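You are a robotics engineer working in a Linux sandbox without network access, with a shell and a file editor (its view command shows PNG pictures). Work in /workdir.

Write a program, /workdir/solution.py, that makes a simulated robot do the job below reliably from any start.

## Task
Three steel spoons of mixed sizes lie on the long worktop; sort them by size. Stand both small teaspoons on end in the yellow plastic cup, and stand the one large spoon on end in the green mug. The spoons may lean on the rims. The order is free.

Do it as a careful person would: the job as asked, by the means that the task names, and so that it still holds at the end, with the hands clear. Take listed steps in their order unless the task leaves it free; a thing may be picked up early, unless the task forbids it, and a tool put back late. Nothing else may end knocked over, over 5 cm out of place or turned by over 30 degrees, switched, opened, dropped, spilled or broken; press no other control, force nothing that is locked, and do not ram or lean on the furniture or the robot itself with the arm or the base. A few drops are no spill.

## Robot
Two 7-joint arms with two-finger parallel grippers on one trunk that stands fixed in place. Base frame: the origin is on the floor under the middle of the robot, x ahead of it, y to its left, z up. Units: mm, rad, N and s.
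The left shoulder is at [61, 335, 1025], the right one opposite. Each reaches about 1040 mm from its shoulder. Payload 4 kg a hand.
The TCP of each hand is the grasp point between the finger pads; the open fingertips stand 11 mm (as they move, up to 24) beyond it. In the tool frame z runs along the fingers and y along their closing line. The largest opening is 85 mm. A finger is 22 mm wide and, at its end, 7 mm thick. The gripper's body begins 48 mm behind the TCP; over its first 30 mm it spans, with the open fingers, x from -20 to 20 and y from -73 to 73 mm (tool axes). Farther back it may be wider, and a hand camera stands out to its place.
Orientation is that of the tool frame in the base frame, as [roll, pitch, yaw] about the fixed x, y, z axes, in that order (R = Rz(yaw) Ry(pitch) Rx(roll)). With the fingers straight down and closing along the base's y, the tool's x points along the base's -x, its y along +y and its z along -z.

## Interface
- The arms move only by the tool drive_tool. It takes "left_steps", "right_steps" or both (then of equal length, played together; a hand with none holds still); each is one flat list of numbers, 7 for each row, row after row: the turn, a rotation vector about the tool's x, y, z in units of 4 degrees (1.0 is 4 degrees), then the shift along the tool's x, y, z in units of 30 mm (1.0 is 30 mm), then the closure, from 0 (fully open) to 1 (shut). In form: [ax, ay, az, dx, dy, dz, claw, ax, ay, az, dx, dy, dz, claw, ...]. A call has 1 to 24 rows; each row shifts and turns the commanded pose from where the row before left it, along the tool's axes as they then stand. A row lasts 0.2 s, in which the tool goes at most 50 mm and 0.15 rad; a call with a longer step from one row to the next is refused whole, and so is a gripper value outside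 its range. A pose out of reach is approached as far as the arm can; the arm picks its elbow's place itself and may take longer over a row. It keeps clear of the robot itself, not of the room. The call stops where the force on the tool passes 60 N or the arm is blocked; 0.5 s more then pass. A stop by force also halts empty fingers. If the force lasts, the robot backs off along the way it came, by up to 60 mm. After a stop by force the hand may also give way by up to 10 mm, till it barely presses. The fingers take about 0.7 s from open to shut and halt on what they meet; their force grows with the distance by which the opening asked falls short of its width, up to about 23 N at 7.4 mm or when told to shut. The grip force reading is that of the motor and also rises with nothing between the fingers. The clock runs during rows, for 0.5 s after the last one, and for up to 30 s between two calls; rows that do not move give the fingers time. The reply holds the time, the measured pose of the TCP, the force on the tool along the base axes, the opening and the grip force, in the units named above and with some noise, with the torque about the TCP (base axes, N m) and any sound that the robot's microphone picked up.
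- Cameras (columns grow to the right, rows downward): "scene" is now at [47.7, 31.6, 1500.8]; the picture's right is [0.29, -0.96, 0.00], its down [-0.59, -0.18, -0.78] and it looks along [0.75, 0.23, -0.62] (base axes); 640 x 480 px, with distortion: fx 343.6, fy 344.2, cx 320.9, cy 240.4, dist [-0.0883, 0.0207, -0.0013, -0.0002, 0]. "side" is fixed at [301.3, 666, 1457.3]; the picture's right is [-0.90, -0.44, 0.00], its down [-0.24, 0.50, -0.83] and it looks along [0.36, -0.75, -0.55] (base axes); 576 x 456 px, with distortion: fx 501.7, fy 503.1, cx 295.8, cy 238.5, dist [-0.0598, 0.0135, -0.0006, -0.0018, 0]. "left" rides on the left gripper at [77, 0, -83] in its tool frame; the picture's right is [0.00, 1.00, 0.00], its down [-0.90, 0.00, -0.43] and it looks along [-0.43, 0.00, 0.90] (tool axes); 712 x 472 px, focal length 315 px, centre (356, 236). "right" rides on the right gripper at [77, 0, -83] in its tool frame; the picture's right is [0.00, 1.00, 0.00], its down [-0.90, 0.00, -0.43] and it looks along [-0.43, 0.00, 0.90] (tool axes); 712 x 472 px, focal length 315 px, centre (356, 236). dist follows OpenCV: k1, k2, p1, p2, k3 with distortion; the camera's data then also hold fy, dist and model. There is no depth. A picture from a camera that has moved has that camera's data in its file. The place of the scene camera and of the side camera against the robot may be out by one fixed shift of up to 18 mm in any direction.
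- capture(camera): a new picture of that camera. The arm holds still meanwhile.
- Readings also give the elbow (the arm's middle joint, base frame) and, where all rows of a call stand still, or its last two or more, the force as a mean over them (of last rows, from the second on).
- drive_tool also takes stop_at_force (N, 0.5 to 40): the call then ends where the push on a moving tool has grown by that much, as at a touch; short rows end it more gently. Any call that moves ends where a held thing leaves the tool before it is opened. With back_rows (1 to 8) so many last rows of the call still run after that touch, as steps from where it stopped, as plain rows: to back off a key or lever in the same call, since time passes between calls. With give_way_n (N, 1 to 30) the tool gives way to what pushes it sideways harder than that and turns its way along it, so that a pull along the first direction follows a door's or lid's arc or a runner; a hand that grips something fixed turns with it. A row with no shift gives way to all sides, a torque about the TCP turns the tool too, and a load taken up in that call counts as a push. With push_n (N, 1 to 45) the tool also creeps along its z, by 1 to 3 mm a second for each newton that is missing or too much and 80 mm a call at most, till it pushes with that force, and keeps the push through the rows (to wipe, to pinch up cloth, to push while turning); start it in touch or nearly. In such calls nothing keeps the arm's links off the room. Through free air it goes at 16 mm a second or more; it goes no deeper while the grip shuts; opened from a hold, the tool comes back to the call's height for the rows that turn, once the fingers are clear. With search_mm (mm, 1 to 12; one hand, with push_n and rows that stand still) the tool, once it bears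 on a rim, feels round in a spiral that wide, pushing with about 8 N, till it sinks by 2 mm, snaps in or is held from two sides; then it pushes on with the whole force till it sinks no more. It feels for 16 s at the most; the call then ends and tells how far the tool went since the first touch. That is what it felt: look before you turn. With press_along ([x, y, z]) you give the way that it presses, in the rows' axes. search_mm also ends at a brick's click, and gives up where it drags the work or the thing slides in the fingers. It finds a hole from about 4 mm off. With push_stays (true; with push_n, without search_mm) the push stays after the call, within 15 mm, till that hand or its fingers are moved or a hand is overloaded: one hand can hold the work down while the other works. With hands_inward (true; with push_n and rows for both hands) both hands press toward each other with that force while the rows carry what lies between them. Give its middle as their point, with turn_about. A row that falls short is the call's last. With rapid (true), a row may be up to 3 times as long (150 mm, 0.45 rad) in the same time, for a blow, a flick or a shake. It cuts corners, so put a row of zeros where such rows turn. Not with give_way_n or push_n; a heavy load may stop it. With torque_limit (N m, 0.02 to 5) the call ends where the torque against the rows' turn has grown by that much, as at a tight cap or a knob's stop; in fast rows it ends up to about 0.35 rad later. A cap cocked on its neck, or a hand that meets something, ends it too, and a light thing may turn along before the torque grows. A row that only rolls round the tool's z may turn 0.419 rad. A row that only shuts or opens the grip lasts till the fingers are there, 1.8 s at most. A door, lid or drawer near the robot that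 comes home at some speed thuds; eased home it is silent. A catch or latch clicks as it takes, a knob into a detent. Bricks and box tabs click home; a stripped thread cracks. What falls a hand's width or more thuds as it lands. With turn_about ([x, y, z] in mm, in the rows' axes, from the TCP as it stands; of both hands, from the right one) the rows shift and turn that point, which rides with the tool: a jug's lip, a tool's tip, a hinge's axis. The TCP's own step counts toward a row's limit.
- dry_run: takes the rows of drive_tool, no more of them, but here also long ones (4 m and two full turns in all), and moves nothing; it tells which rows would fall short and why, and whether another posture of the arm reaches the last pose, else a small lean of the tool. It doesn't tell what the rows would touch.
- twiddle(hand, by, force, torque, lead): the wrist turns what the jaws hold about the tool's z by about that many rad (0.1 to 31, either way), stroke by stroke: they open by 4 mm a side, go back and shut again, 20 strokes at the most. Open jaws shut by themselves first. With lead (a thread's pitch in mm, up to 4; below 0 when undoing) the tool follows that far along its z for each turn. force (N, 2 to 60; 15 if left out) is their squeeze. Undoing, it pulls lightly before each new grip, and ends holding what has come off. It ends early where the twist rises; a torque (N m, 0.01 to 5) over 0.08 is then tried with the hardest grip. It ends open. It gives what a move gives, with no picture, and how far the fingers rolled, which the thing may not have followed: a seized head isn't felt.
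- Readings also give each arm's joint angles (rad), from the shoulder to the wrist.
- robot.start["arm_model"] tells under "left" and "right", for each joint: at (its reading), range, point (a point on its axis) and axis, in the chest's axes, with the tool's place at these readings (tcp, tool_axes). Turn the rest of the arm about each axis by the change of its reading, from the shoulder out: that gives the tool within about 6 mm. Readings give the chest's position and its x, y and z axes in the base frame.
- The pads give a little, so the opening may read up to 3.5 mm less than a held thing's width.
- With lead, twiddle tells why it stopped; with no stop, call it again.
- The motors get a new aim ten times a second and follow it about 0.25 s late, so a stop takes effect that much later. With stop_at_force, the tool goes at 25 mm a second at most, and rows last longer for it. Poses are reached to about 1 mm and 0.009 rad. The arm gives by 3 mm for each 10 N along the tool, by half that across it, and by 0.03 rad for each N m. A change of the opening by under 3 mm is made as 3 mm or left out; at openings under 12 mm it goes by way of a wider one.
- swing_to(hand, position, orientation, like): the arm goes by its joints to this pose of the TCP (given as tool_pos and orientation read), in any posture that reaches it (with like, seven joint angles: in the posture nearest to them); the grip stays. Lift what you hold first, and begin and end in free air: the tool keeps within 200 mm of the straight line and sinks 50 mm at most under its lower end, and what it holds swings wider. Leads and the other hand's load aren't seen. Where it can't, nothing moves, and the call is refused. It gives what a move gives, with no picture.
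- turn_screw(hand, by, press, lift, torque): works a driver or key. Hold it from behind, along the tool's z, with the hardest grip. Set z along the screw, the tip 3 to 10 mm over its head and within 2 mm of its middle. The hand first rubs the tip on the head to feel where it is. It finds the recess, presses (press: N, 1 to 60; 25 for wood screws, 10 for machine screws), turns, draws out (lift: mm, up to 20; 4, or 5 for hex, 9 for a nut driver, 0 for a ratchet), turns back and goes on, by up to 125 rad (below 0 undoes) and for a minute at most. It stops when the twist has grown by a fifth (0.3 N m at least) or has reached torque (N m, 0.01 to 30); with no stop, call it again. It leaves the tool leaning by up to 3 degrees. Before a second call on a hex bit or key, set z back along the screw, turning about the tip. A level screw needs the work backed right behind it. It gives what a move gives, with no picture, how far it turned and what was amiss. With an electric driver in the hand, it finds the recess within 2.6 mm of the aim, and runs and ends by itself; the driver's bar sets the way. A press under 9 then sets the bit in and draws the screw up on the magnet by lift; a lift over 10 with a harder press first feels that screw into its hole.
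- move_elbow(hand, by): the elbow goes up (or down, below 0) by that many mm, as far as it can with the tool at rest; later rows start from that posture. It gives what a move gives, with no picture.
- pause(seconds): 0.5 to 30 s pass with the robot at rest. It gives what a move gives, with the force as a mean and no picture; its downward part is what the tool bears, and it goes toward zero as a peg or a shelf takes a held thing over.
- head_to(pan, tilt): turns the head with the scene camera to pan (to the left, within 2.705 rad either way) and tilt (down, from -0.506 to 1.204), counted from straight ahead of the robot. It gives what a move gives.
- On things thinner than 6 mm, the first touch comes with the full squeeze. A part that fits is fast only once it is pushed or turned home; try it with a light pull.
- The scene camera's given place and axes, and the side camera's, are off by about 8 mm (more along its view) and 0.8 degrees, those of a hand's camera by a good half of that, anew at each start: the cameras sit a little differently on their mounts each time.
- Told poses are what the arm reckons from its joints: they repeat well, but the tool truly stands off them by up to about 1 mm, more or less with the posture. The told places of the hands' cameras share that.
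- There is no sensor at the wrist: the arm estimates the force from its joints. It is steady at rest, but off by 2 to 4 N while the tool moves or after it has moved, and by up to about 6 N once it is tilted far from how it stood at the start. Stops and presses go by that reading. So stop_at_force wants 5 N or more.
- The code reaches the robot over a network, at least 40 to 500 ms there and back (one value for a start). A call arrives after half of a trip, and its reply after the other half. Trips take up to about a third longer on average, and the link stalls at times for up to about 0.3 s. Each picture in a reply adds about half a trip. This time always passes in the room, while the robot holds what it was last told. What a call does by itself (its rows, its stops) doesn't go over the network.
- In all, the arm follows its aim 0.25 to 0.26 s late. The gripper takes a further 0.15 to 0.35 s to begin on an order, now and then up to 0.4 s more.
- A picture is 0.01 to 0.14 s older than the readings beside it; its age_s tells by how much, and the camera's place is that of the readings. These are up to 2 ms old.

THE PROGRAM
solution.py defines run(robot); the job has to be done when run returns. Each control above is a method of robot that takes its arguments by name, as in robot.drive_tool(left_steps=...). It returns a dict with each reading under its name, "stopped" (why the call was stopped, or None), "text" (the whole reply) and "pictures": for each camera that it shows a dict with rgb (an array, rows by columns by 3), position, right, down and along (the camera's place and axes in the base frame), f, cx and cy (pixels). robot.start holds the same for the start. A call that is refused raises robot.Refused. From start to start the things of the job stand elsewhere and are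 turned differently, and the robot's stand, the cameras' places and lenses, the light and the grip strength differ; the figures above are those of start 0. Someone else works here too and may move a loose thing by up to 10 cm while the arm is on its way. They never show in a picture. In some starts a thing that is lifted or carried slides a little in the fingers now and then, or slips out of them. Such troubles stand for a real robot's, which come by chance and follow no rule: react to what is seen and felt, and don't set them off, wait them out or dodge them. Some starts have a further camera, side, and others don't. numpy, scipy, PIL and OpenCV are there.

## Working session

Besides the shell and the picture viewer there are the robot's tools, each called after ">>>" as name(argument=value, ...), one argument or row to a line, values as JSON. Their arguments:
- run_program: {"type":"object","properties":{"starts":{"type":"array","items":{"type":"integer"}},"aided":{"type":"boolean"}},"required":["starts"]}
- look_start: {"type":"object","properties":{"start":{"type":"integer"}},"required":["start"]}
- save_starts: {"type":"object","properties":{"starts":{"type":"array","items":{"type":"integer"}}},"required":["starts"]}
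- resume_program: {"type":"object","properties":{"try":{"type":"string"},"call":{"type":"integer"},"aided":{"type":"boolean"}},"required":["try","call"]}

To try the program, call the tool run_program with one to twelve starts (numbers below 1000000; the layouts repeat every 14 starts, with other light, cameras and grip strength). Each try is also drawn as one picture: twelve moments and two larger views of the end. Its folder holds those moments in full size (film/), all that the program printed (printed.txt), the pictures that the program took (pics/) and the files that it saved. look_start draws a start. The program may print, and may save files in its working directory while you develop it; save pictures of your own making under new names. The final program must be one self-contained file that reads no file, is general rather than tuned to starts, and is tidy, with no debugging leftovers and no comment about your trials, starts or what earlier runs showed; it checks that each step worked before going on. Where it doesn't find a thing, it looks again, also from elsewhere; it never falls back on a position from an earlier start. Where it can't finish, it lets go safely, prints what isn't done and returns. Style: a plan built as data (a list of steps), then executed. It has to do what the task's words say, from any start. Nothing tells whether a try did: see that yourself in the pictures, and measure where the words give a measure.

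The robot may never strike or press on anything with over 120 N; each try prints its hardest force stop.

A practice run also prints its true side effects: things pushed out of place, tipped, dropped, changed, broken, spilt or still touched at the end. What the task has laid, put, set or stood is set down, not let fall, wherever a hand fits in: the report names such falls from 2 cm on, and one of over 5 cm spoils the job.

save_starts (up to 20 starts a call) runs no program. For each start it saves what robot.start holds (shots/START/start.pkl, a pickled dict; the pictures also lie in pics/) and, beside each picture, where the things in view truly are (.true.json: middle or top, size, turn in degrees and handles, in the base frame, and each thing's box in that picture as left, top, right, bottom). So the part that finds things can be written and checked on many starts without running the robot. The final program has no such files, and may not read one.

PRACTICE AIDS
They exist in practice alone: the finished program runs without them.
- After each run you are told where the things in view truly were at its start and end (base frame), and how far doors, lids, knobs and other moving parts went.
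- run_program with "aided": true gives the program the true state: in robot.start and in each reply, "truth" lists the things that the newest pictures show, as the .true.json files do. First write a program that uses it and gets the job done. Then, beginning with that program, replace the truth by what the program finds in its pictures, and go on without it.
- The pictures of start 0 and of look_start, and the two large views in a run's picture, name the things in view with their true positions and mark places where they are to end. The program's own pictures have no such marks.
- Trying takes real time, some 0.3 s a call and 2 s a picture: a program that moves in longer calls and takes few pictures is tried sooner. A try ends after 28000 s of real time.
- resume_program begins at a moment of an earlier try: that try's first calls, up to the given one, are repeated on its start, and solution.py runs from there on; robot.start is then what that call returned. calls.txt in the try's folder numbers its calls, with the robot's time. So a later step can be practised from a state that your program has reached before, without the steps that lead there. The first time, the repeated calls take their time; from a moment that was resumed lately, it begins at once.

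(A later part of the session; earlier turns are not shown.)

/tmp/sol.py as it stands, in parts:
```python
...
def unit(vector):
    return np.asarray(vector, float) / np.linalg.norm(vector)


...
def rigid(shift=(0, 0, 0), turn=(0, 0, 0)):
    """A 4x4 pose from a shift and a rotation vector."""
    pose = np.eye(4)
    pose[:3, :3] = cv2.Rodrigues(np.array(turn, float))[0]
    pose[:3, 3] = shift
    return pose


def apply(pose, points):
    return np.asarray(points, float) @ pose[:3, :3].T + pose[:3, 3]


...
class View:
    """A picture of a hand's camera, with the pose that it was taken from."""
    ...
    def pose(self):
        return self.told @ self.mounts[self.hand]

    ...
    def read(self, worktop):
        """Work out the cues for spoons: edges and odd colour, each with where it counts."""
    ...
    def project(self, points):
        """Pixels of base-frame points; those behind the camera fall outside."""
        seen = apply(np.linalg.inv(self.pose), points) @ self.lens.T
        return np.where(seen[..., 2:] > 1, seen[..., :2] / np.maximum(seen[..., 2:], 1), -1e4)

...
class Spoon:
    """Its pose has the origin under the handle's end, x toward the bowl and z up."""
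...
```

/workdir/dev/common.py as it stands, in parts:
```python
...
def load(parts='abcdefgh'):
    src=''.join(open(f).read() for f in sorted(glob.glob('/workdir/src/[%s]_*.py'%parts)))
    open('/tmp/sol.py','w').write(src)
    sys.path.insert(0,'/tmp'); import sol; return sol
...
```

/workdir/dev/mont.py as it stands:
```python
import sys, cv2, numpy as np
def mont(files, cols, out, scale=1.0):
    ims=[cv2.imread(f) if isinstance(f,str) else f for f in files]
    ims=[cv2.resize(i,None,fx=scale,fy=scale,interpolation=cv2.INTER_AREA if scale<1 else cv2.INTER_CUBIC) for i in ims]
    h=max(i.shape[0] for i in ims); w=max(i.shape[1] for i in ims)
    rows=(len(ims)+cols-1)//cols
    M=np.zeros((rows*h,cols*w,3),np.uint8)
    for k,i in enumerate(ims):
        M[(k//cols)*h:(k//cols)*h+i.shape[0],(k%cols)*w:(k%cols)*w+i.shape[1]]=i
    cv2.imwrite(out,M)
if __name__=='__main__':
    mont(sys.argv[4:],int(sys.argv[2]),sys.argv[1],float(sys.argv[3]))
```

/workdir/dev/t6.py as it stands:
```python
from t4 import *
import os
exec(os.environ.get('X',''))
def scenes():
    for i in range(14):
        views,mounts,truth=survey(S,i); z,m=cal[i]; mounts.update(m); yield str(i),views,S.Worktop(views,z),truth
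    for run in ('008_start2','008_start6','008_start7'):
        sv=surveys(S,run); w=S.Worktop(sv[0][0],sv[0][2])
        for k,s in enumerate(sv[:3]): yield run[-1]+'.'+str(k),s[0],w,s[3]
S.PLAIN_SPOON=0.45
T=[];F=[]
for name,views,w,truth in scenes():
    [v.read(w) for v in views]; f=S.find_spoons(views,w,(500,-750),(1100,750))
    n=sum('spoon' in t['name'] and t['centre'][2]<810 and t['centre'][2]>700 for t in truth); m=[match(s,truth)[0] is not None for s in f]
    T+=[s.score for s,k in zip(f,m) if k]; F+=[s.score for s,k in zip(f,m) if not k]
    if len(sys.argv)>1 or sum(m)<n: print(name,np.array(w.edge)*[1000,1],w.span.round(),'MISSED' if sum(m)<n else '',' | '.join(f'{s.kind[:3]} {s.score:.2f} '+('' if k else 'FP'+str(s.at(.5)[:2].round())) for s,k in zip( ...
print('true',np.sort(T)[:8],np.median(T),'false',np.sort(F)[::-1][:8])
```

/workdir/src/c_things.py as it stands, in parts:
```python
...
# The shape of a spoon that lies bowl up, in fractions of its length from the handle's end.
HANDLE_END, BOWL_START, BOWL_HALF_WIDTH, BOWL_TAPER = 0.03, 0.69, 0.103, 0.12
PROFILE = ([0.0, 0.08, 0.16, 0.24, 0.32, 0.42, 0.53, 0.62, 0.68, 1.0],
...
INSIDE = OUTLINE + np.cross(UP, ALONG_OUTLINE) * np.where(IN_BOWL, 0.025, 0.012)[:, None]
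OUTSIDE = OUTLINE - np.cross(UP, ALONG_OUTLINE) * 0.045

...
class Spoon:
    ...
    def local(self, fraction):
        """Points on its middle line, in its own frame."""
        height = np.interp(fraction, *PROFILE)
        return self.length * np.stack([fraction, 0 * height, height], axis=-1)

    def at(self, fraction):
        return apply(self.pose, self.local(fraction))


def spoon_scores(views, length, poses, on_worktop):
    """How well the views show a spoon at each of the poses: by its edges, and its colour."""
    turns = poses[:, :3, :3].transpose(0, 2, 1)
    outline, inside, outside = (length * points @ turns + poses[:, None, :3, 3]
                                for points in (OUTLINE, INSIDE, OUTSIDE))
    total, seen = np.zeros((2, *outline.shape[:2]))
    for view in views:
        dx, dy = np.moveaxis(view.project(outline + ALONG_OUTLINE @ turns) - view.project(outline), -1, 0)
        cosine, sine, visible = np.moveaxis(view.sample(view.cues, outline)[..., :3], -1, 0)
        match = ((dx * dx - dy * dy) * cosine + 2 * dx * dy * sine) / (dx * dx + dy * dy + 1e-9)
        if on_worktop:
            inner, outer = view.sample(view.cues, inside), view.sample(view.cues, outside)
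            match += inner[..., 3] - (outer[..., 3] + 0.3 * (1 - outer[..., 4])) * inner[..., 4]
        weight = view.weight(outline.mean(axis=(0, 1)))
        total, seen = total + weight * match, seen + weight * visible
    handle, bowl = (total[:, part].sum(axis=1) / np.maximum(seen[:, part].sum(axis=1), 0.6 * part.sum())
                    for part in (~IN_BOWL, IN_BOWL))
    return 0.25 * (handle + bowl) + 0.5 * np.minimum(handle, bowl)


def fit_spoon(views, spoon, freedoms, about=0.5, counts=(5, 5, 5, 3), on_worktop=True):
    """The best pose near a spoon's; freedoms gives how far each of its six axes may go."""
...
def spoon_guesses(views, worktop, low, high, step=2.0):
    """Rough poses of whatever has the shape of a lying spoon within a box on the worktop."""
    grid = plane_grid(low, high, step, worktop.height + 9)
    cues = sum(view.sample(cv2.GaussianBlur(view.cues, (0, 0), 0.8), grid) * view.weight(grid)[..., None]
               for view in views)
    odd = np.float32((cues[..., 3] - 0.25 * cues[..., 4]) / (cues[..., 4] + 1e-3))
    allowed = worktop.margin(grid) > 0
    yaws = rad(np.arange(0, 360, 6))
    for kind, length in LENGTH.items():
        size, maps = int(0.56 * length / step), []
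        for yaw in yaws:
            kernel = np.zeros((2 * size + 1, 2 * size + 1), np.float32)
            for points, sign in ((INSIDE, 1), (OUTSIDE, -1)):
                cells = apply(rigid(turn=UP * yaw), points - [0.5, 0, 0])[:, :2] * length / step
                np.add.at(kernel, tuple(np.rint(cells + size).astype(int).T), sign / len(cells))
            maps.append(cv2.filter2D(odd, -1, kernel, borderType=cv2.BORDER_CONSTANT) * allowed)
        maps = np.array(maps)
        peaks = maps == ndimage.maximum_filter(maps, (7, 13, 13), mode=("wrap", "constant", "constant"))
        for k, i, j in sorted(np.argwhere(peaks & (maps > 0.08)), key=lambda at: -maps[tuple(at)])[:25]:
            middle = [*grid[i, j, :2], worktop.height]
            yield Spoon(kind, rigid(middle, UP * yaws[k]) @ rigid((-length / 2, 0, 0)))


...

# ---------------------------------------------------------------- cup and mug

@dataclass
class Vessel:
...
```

```bash
cd /workdir; sed -i 's/OUTSIDE = OUTLINE - np.cross(UP, ALONG_OUTLINE) \* 0.045/OUTSIDE = OUTLINE - np.cross(UP, ALONG_OUTLINE) * np.resize([0.05, 0.12, 0.09], len(OUTLINE))[:, None]/; s/match += inner\[..., 3\] - (outer\[..., 3\] + 0.3 \* (1 - outer\[..., 4\])) \* inner\[..., 4\]/match += inner[..., 3] - (1.5 * outer[..., 3] + 0.35 * (1 - outer[..., 4])) * inner[..., 4]/' src/c_things.py; grep -n "OUTSIDE =\|match +=" src/c_things.py; sed -i 's/S.PLAIN_SPOON=0.45/S.PLAIN_SPOON=0.35/' dev/t6.py; python3 dev/t6.py
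```

```text
34:OUTSIDE = OUTLINE - np.cross(UP, ALONG_OUTLINE) * np.resize([0.05, 0.12, 0.09], len(OUTLINE))[:, None]
69:            match += inner[..., 3] - (1.5 * outer[..., 3] + 0.35 * (1 - outer[..., 4])) * inner[..., 4]Traceback (most recent call last):
  File "/workdir/dev/t6.py", line 13, in <module>
    [v.read(w) for v in views]; f=S.find_spoons(views,w,(500,-750),(1100,750))
                                  ~~~~~~~~~~~~~^^^^^^^^^^^^^^^^^^^^^^^^^^^^^^^
  File "/tmp/sol.py", line 387, in find_spoons
    for guess in spoon_guesses(views, worktop, low, high)]
                 ~~~~~~~~~~~~~^^^^^^^^^^^^^^^^^^^^^^^^^^^
  File "/tmp/sol.py", line 375, in spoon_guesses
    np.add.at(kernel, tuple(np.rint(cells + size).astype(int).T), sign / len(cells))
    ~~~~~~~~~^^^^^^^^^^^^^^^^^^^^^^^^^^^^^^^^^^^^^^^^^^^^^^^^^^^^^^^^^^^^^^^^^^^^^^^
IndexError: index 80 is out of bounds for axis 0 with size 79
```

```bash
cd /workdir; cat > dev/t12.py <<'E'
from common import *
S=load('abc')
def caps(run,name):
    log=pickle.load(open(f'/workdir/runs/{run}/log.pkl','rb'))
    return [(i,e,S.View(e['kw']['camera'],e['reply']['pictures'][e['kw']['camera']],e['mounts'])) for i,e in enumerate(log) if e['name']=='capture' and e['stack'][0]==name]
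def draw(v,sp,col=(0,255,0),k=2,im=None):
    if im is None: im=cv2.resize(v.rgb[...,::-1],None,fx=k,fy=k,interpolation=cv2.INTER_CUBIC)
    for p in v.project(S.apply(sp.pose,sp.length*S.OUTLINE)): cv2.circle(im,tuple(np.int32(np.clip((p+.5)*k-.5,-1e4,1e4)).tolist()),1,col,-1)
    return im
if __name__=='__main__':
    ims=[]
    for run in ('008_start3','008_start5'):
        for i,e,v in caps(run,'check_hold'):
            if e['widths'][v.hand]<7.5: continue
            sp=S.Spoon(e['held'][0],e['poses'][v.hand]@e['held'][1])
            ims.append(draw(v,sp)[:860,560:860])
    mont(ims[:12],6,'v/a.png',1.0)
E
python3 dev/t12.py
```

```text
(no output)
```

View /workdir/v/a.png

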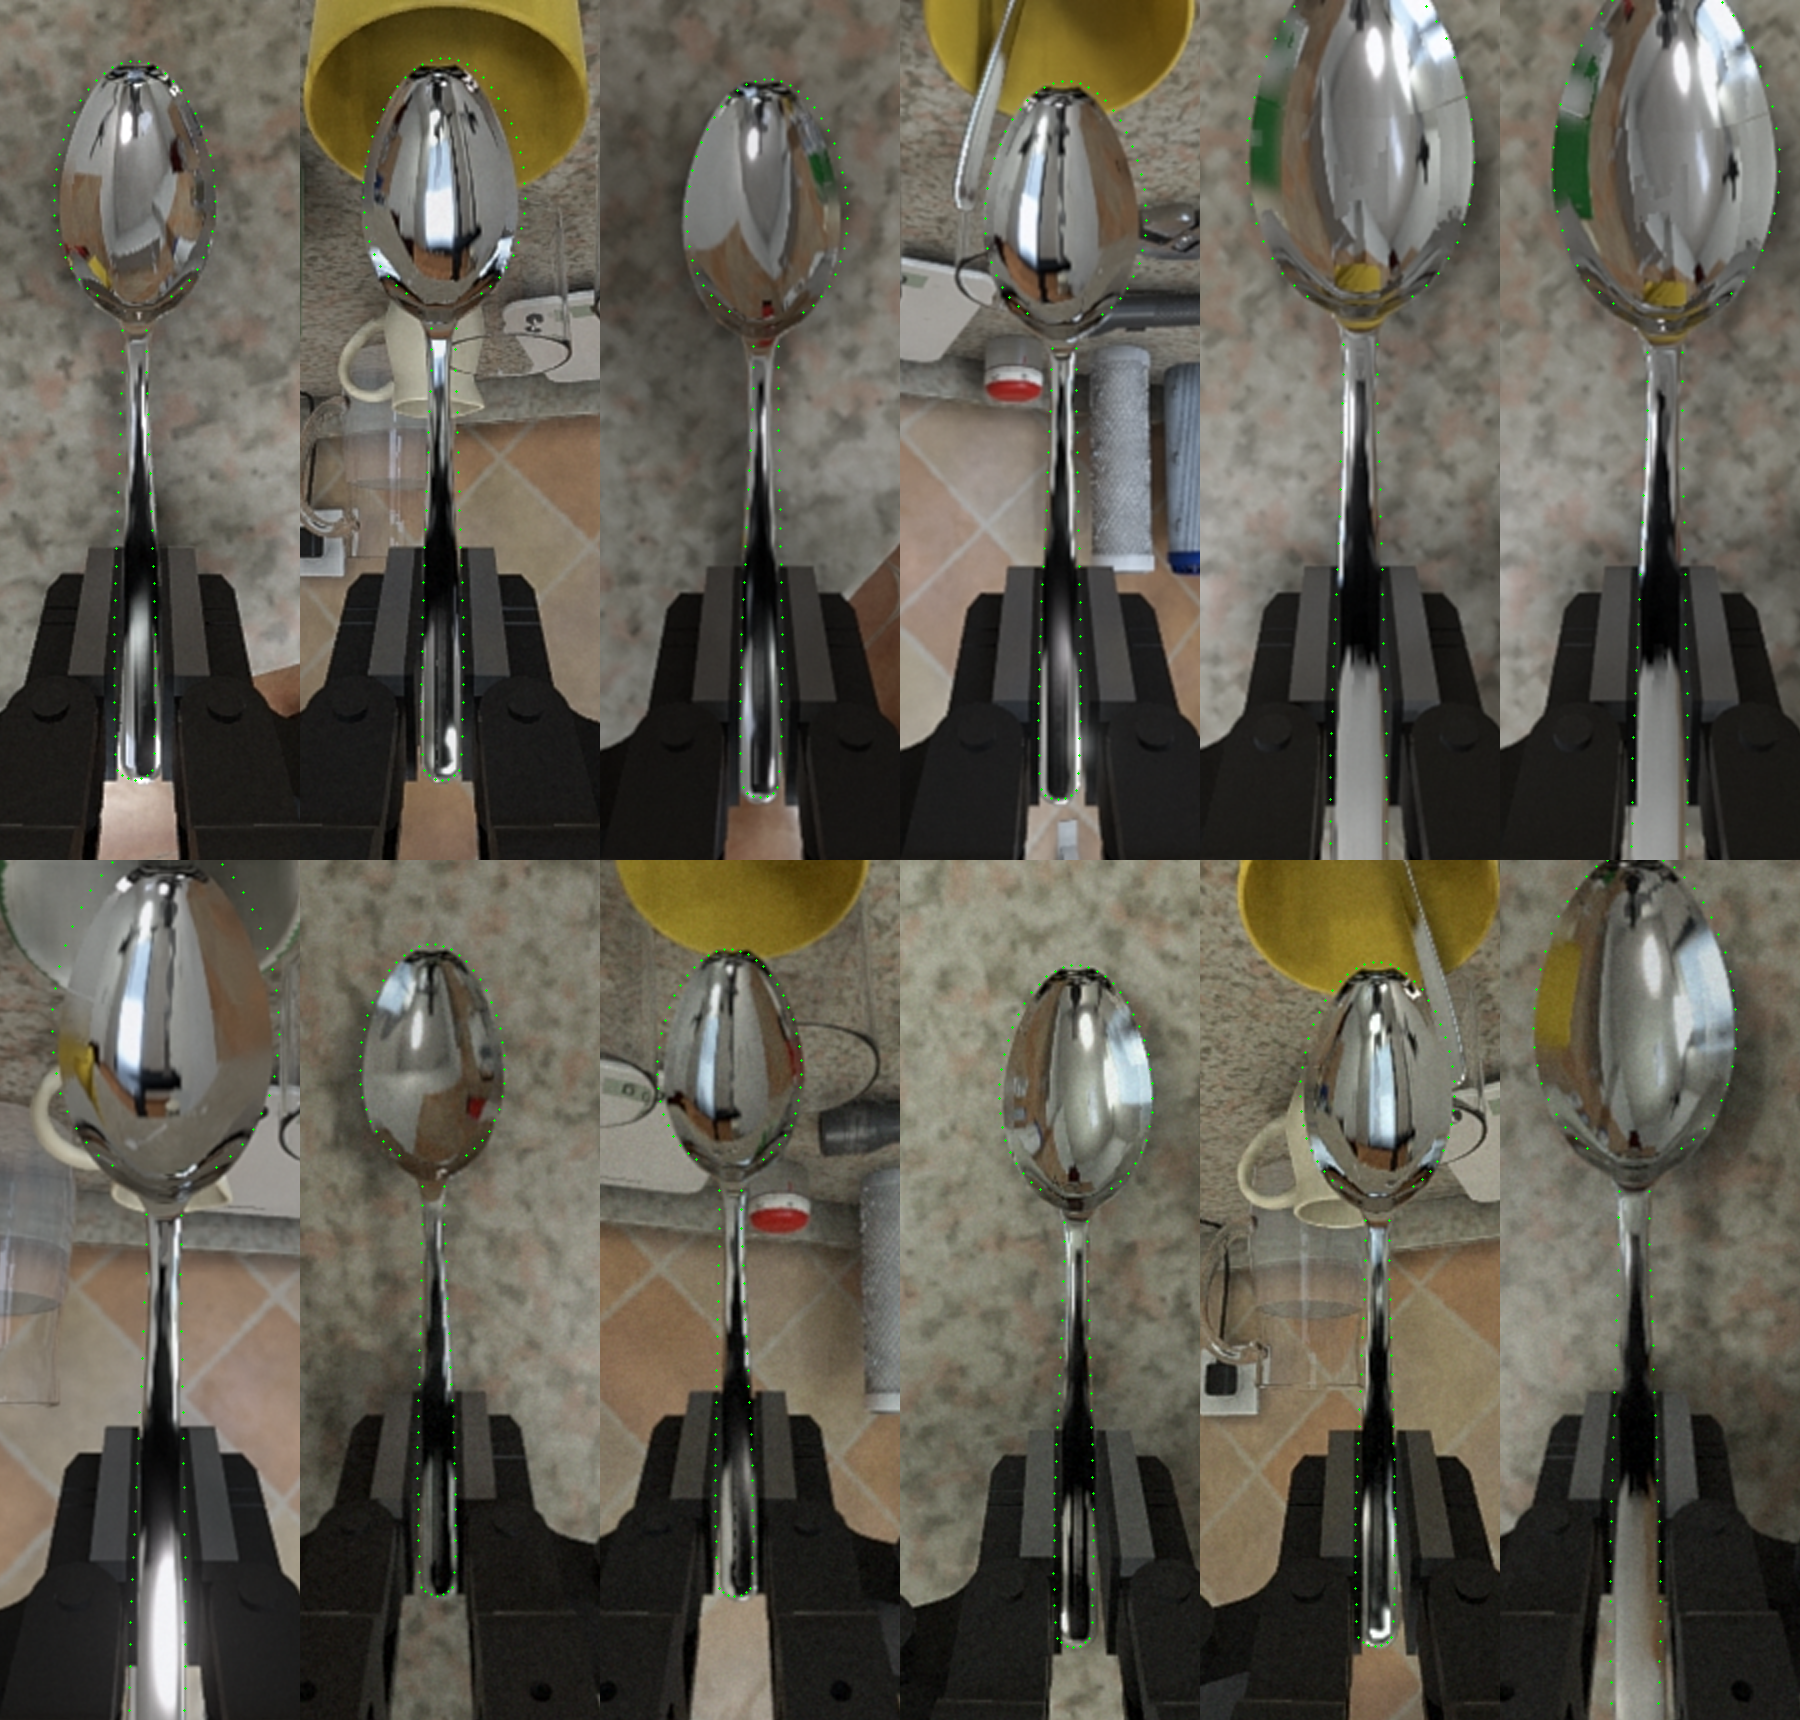

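```bash
cd /workdir; python3 - <<'E'
p='src/c_things.py'; s=open(p).read()
s=s.replace("size, maps = int(0.56 * length / step), []","size, maps = int(0.64 * length / step), []")
s=s.replace("HANDLE_END, BOWL_START, BOWL_HALF_WIDTH, BOWL_TAPER = 0.03, 0.69, 0.103, 0.12","HANDLE_END, BOWL_START, BOWL_HALF_WIDTH, BOWL_TAPER = 0.03, 0.68, 0.102, 0.15")
s=s.replace('''

# ---------------------------------------------------------------- cup and mug''','''

def fit_held_spoon(view, spoon, fraction, on_edge):
    """The pose of a spoon pinched at that fraction: it may have slid, sagged or rolled on edge."""
    pivot = rigid(spoon.local(fraction))
    shaft = unit(spoon.local(fraction + 0.05) - spoon.local(fraction - 0.05))
    rolls, freedoms = (((1.57, -1.57), (14, 0, 0, 0.15, 0.04, 0.3)) if on_edge
                       else ((0.0,), (14, 0, 0, 0.4, 0.3, 0.03)))
    guesses = [Spoon(spoon.kind, spoon.pose @ pivot @ rigid(turn=shaft * roll) @ np.linalg.inv(pivot))
               for roll in rolls]
    return max((fit_spoon([view], guess, freedoms, fraction, (9, 7, 5), on_worktop=False)
                for guess in guesses), key=lambda fitted: fitted.score)


# ---------------------------------------------------------------- cup and mug''')
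open(p,'w').write(s)
E
cat > dev/t13.py <<'E'
from t12 import *
class W: 
    height=790
    def margin(self,p): return np.full(p.shape[:-1],-1.)
rng=np.random.default_rng(0); ims=[]; errs=[]
for run in ('007_start0','007_start1','008_start3','008_start4','008_start5','008_start7'):
    for i,e,v in caps(run,'check_hold'):
        w=e['widths'][v.hand]
        if 3<w<7.5 or 'carry' not in e['stack']: continue
        v.read(W()); kind=e['held'][0]; fr={'teaspoon':.28,'large spoon':.38}[kind]
        sp=S.Spoon(kind,e['poses'][v.hand]@e['held'][1]); t=time.time()
        f=S.fit_held_spoon(v,sp,fr,w<4); t=time.time()-t
        o=f'{run} {i} {kind[:3]} w{w} {f.score:.2f} tip {(f.at(1.)-sp.at(1.))@sp.pose[:3,:3]} {t:.1f}s'
        for k in range(3):
            pv=S.rigid(sp.local(fr)); g=S.Spoon(kind,sp.pose@pv@S.rigid((rng.uniform(-10,10),0,0),(0,rng.uniform(-.22,.22),0))@np.linalg.inv(pv))
            h=S.fit_held_spoon(v,g,fr,w<4); o+=f' | {h.score:.2f} {np.linalg.norm(h.at(1.)-f.at(1.)):.0f}'
        g=S.fit_held_spoon(v,sp,fr,w>4); o+=f' wrong {g.score:.2f}'
        print(o)
        if run=='008_start7': ims.append(draw(v,f)[:860,520:900])
mont(ims,4,'v/a.png',0.8)
E
python3 dev/t13.py; python3 dev/t6.py
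```

```text
007_start0 35 tea w8.4 0.44 tip [ 0.11 -0.03 -2.83] 0.2s | 0.45 3 | 0.44 2 | 0.47 2 wrong 0.53
007_start0 82 tea w8.4 0.50 tip [  5.67   2.29 -22.49] 0.2s | 0.51 18 | 0.51 19 | 0.52 10 wrong 0.54
007_start0 129 lar w9.5 0.67 tip [1.79 0.62 0.94] 0.2s | 0.66 0 | 0.62 1 | 0.67 0 wrong 0.49
007_start1 66 tea w8.4 0.53 tip [-0.13 -0.39  2.01] 0.2s | 0.53 1 | 0.51 3 | 0.53 1 wrong 0.59
007_start1 113 tea w8.1 0.47 tip [  3.18  -1.56 -15.06] 0.2s | 0.45 14 | 0.47 1 | 0.48 1 wrong 0.54
007_start1 160 lar w9.6 0.54 tip [ 0.56  0.39 -0.  ] 0.2s | 0.53 0 | 0.48 6 | 0.54 0 wrong 0.54
008_start3 36 tea w8.0 0.55 tip [ 0.62  1.14 -1.63] 0.2s | 0.55 1 | 0.56 0 | 0.54 0 wrong 0.47
008_start3 64 tea w8.0 0.56 tip [ 1.43  1.38 -3.64] 0.2s | 0.51 12 | 0.56 2 | 0.56 2 wrong 0.56
008_start3 126 lar w9.2 0.52 tip [-0.12 -0.29 -9.72] 0.2s | 0.53 0 | 0.50 11 | 0.49 8 wrong 0.46
008_start4 66 tea w8.5 0.66 tip [ 2.47 -0.87  1.44] 0.2s | 0.65 6 | 0.65 1 | 0.64 3 wrong 0.61
008_start4 94 tea w8.1 0.55 tip [ 1.64 -0.25 -5.23] 0.2s | 0.55 1 | 0.54 2 | 0.55 1 wrong 0.53
008_start4 141 lar w9.6 0.68 tip [ 0.01  1.96 -0.94] 0.2s | 0.63 19 | 0.60 8 | 0.64 21 wrong 0.58
008_start5 36 tea w8.4 0.53 tip [-0.05 -1.14  0.82] 0.2s | 0.55 4 | 0.56 2 | 0.53 3 wrong 0.49
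008_start5 83 tea w8.4 0.45 tip [-1.01 -0.6   1.23] 0.2s | 0.47 14 | 0.48 14 | 0.47 4 wrong 0.49
008_start5 111 lar w9.7 0.49 tip [ 1.33  0.53 -0.96] 0.2s | 0.48 2 | 0.45 2 | 0.49 2 wrong 0.52
008_start7 36 tea w8.1 0.44 tip [  2.18  -2.43 -22.42] 0.2s | 0.42 25 | 0.49 20 | 0.48 10 wrong 0.45
008_start7 121 tea w2.3 0.54 tip [ -2.4   12.8  -21.84] 0.3s | 0.51 16 | 0.61 10 | 0.51 76 wrong 0.23
008_start7 185 lar w9.6 0.54 tip [ 0.94 -3.03 -2.07] 0.2s | 0.49 3 | 0.54 2 | 0.44 2 wrong 0.41
true [0.69 0.73 0.73 0.74 0.74 0.76 0.77 0.77] 0.865494945125528 false [0.59 0.53 0.49 0.47 0.46 0.46 0.45 0.45]
```

View /workdir/v/a.png

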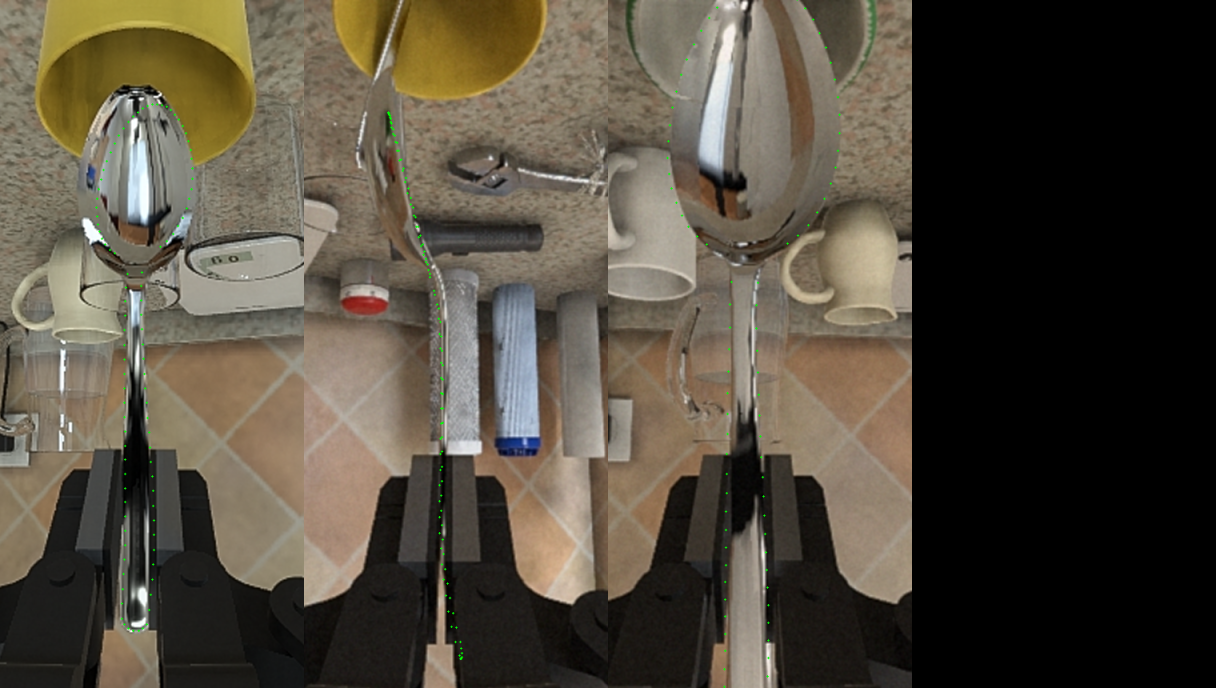

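```bash
cd /workdir; cat > dev/t14.py <<'E'
from t12 import *
def pairs(runs):
    for run in runs:
        A=[c for c in caps(run,'check_hold') if 'carry' in c[1]['stack']]; L=caps(run,'lower')
        for i,e,v in A:
            j,e2,v2=[c for c in L if c[0]>i and c[2].hand==v.hand][0]
            yield run,i,e,v,e2,v2
def still(a,b):
    ca,cb=(cv2.GaussianBlur(np.log(v.rgb.astype(np.float32)+25),(0,0),1.0) for v in (a,b))
    d=cv2.GaussianBlur(np.linalg.norm(ca-cb,axis=2),(0,0),1.0)
    return d
if __name__=='__main__':
    ims=[]
    for run,i,e,v,e2,v2 in pairs(('007_start0','008_start3','008_start7')):
        d=still(v,v2); s=1/(1+(d/0.06)**2)
        ims+=[v.rgb[:,290:420,::-1],v2.rgb[:,290:420,::-1],np.uint8(np.dstack([s*255]*3))[:,290:420]]
    mont(ims,15,'v/a.png',1.0)
E
python3 dev/t14.py
```

```text
(no output)
```

View /workdir/v/a.png

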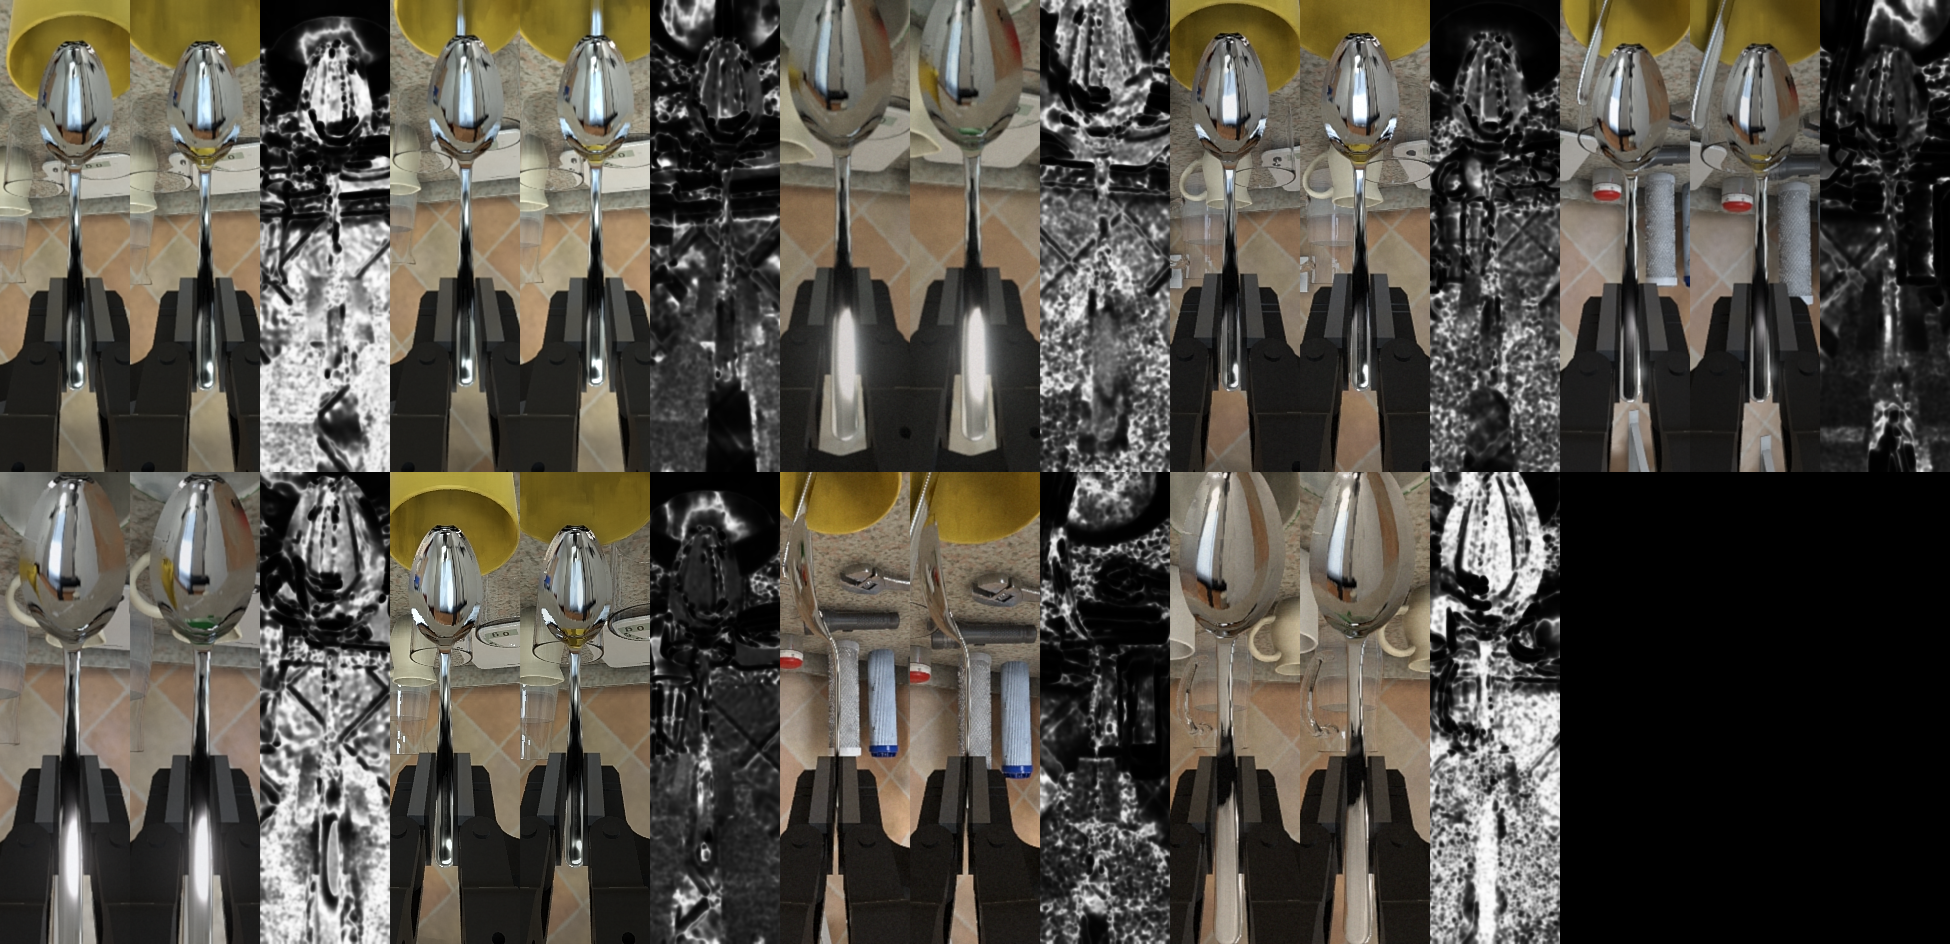

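```bash
cd /workdir; cat > dev/t15.py <<'E'
from t12 import *
def pairs(runs):
    for run in runs:
        A=[c for c in caps(run,'check_hold') if 'carry' in c[1]['stack']]; L=caps(run,'lower')
        for i,e,v in A:
            j,e2,v2=[c for c in L if c[0]>i][0]
            yield run,i,e,v,e2,v2
RUNS=('007_start0','007_start1','008_start3','008_start4','008_start5','008_start7')
if __name__=='__main__':
    ims=[]
    for run,i,e,v,e2,v2 in pairs(RUNS):
        sp=S.Spoon(e['held'][0],e['poses'][v.hand]@e['held'][1]); c=v2.project(sp.at(.6))
        im=cv2.resize(v2.rgb[...,::-1],None,fx=2,fy=2,interpolation=cv2.INTER_CUBIC)
        for p in v2.project(sp.at(np.array([0,.68,1.]))): cv2.circle(im,tuple(np.int32(p*2+.5).tolist()),2,(0,0,255),-1)
        im=cv2.copyMakeBorder(im,300,300,300,300,0); x,y=np.int32(c*2+300); ims.append(im[y-140:y+140,x-140:x+140])
    mont(ims,6,'v/a.png',1.0)
E
python3 dev/t15.py
```

```text
(no output)
```

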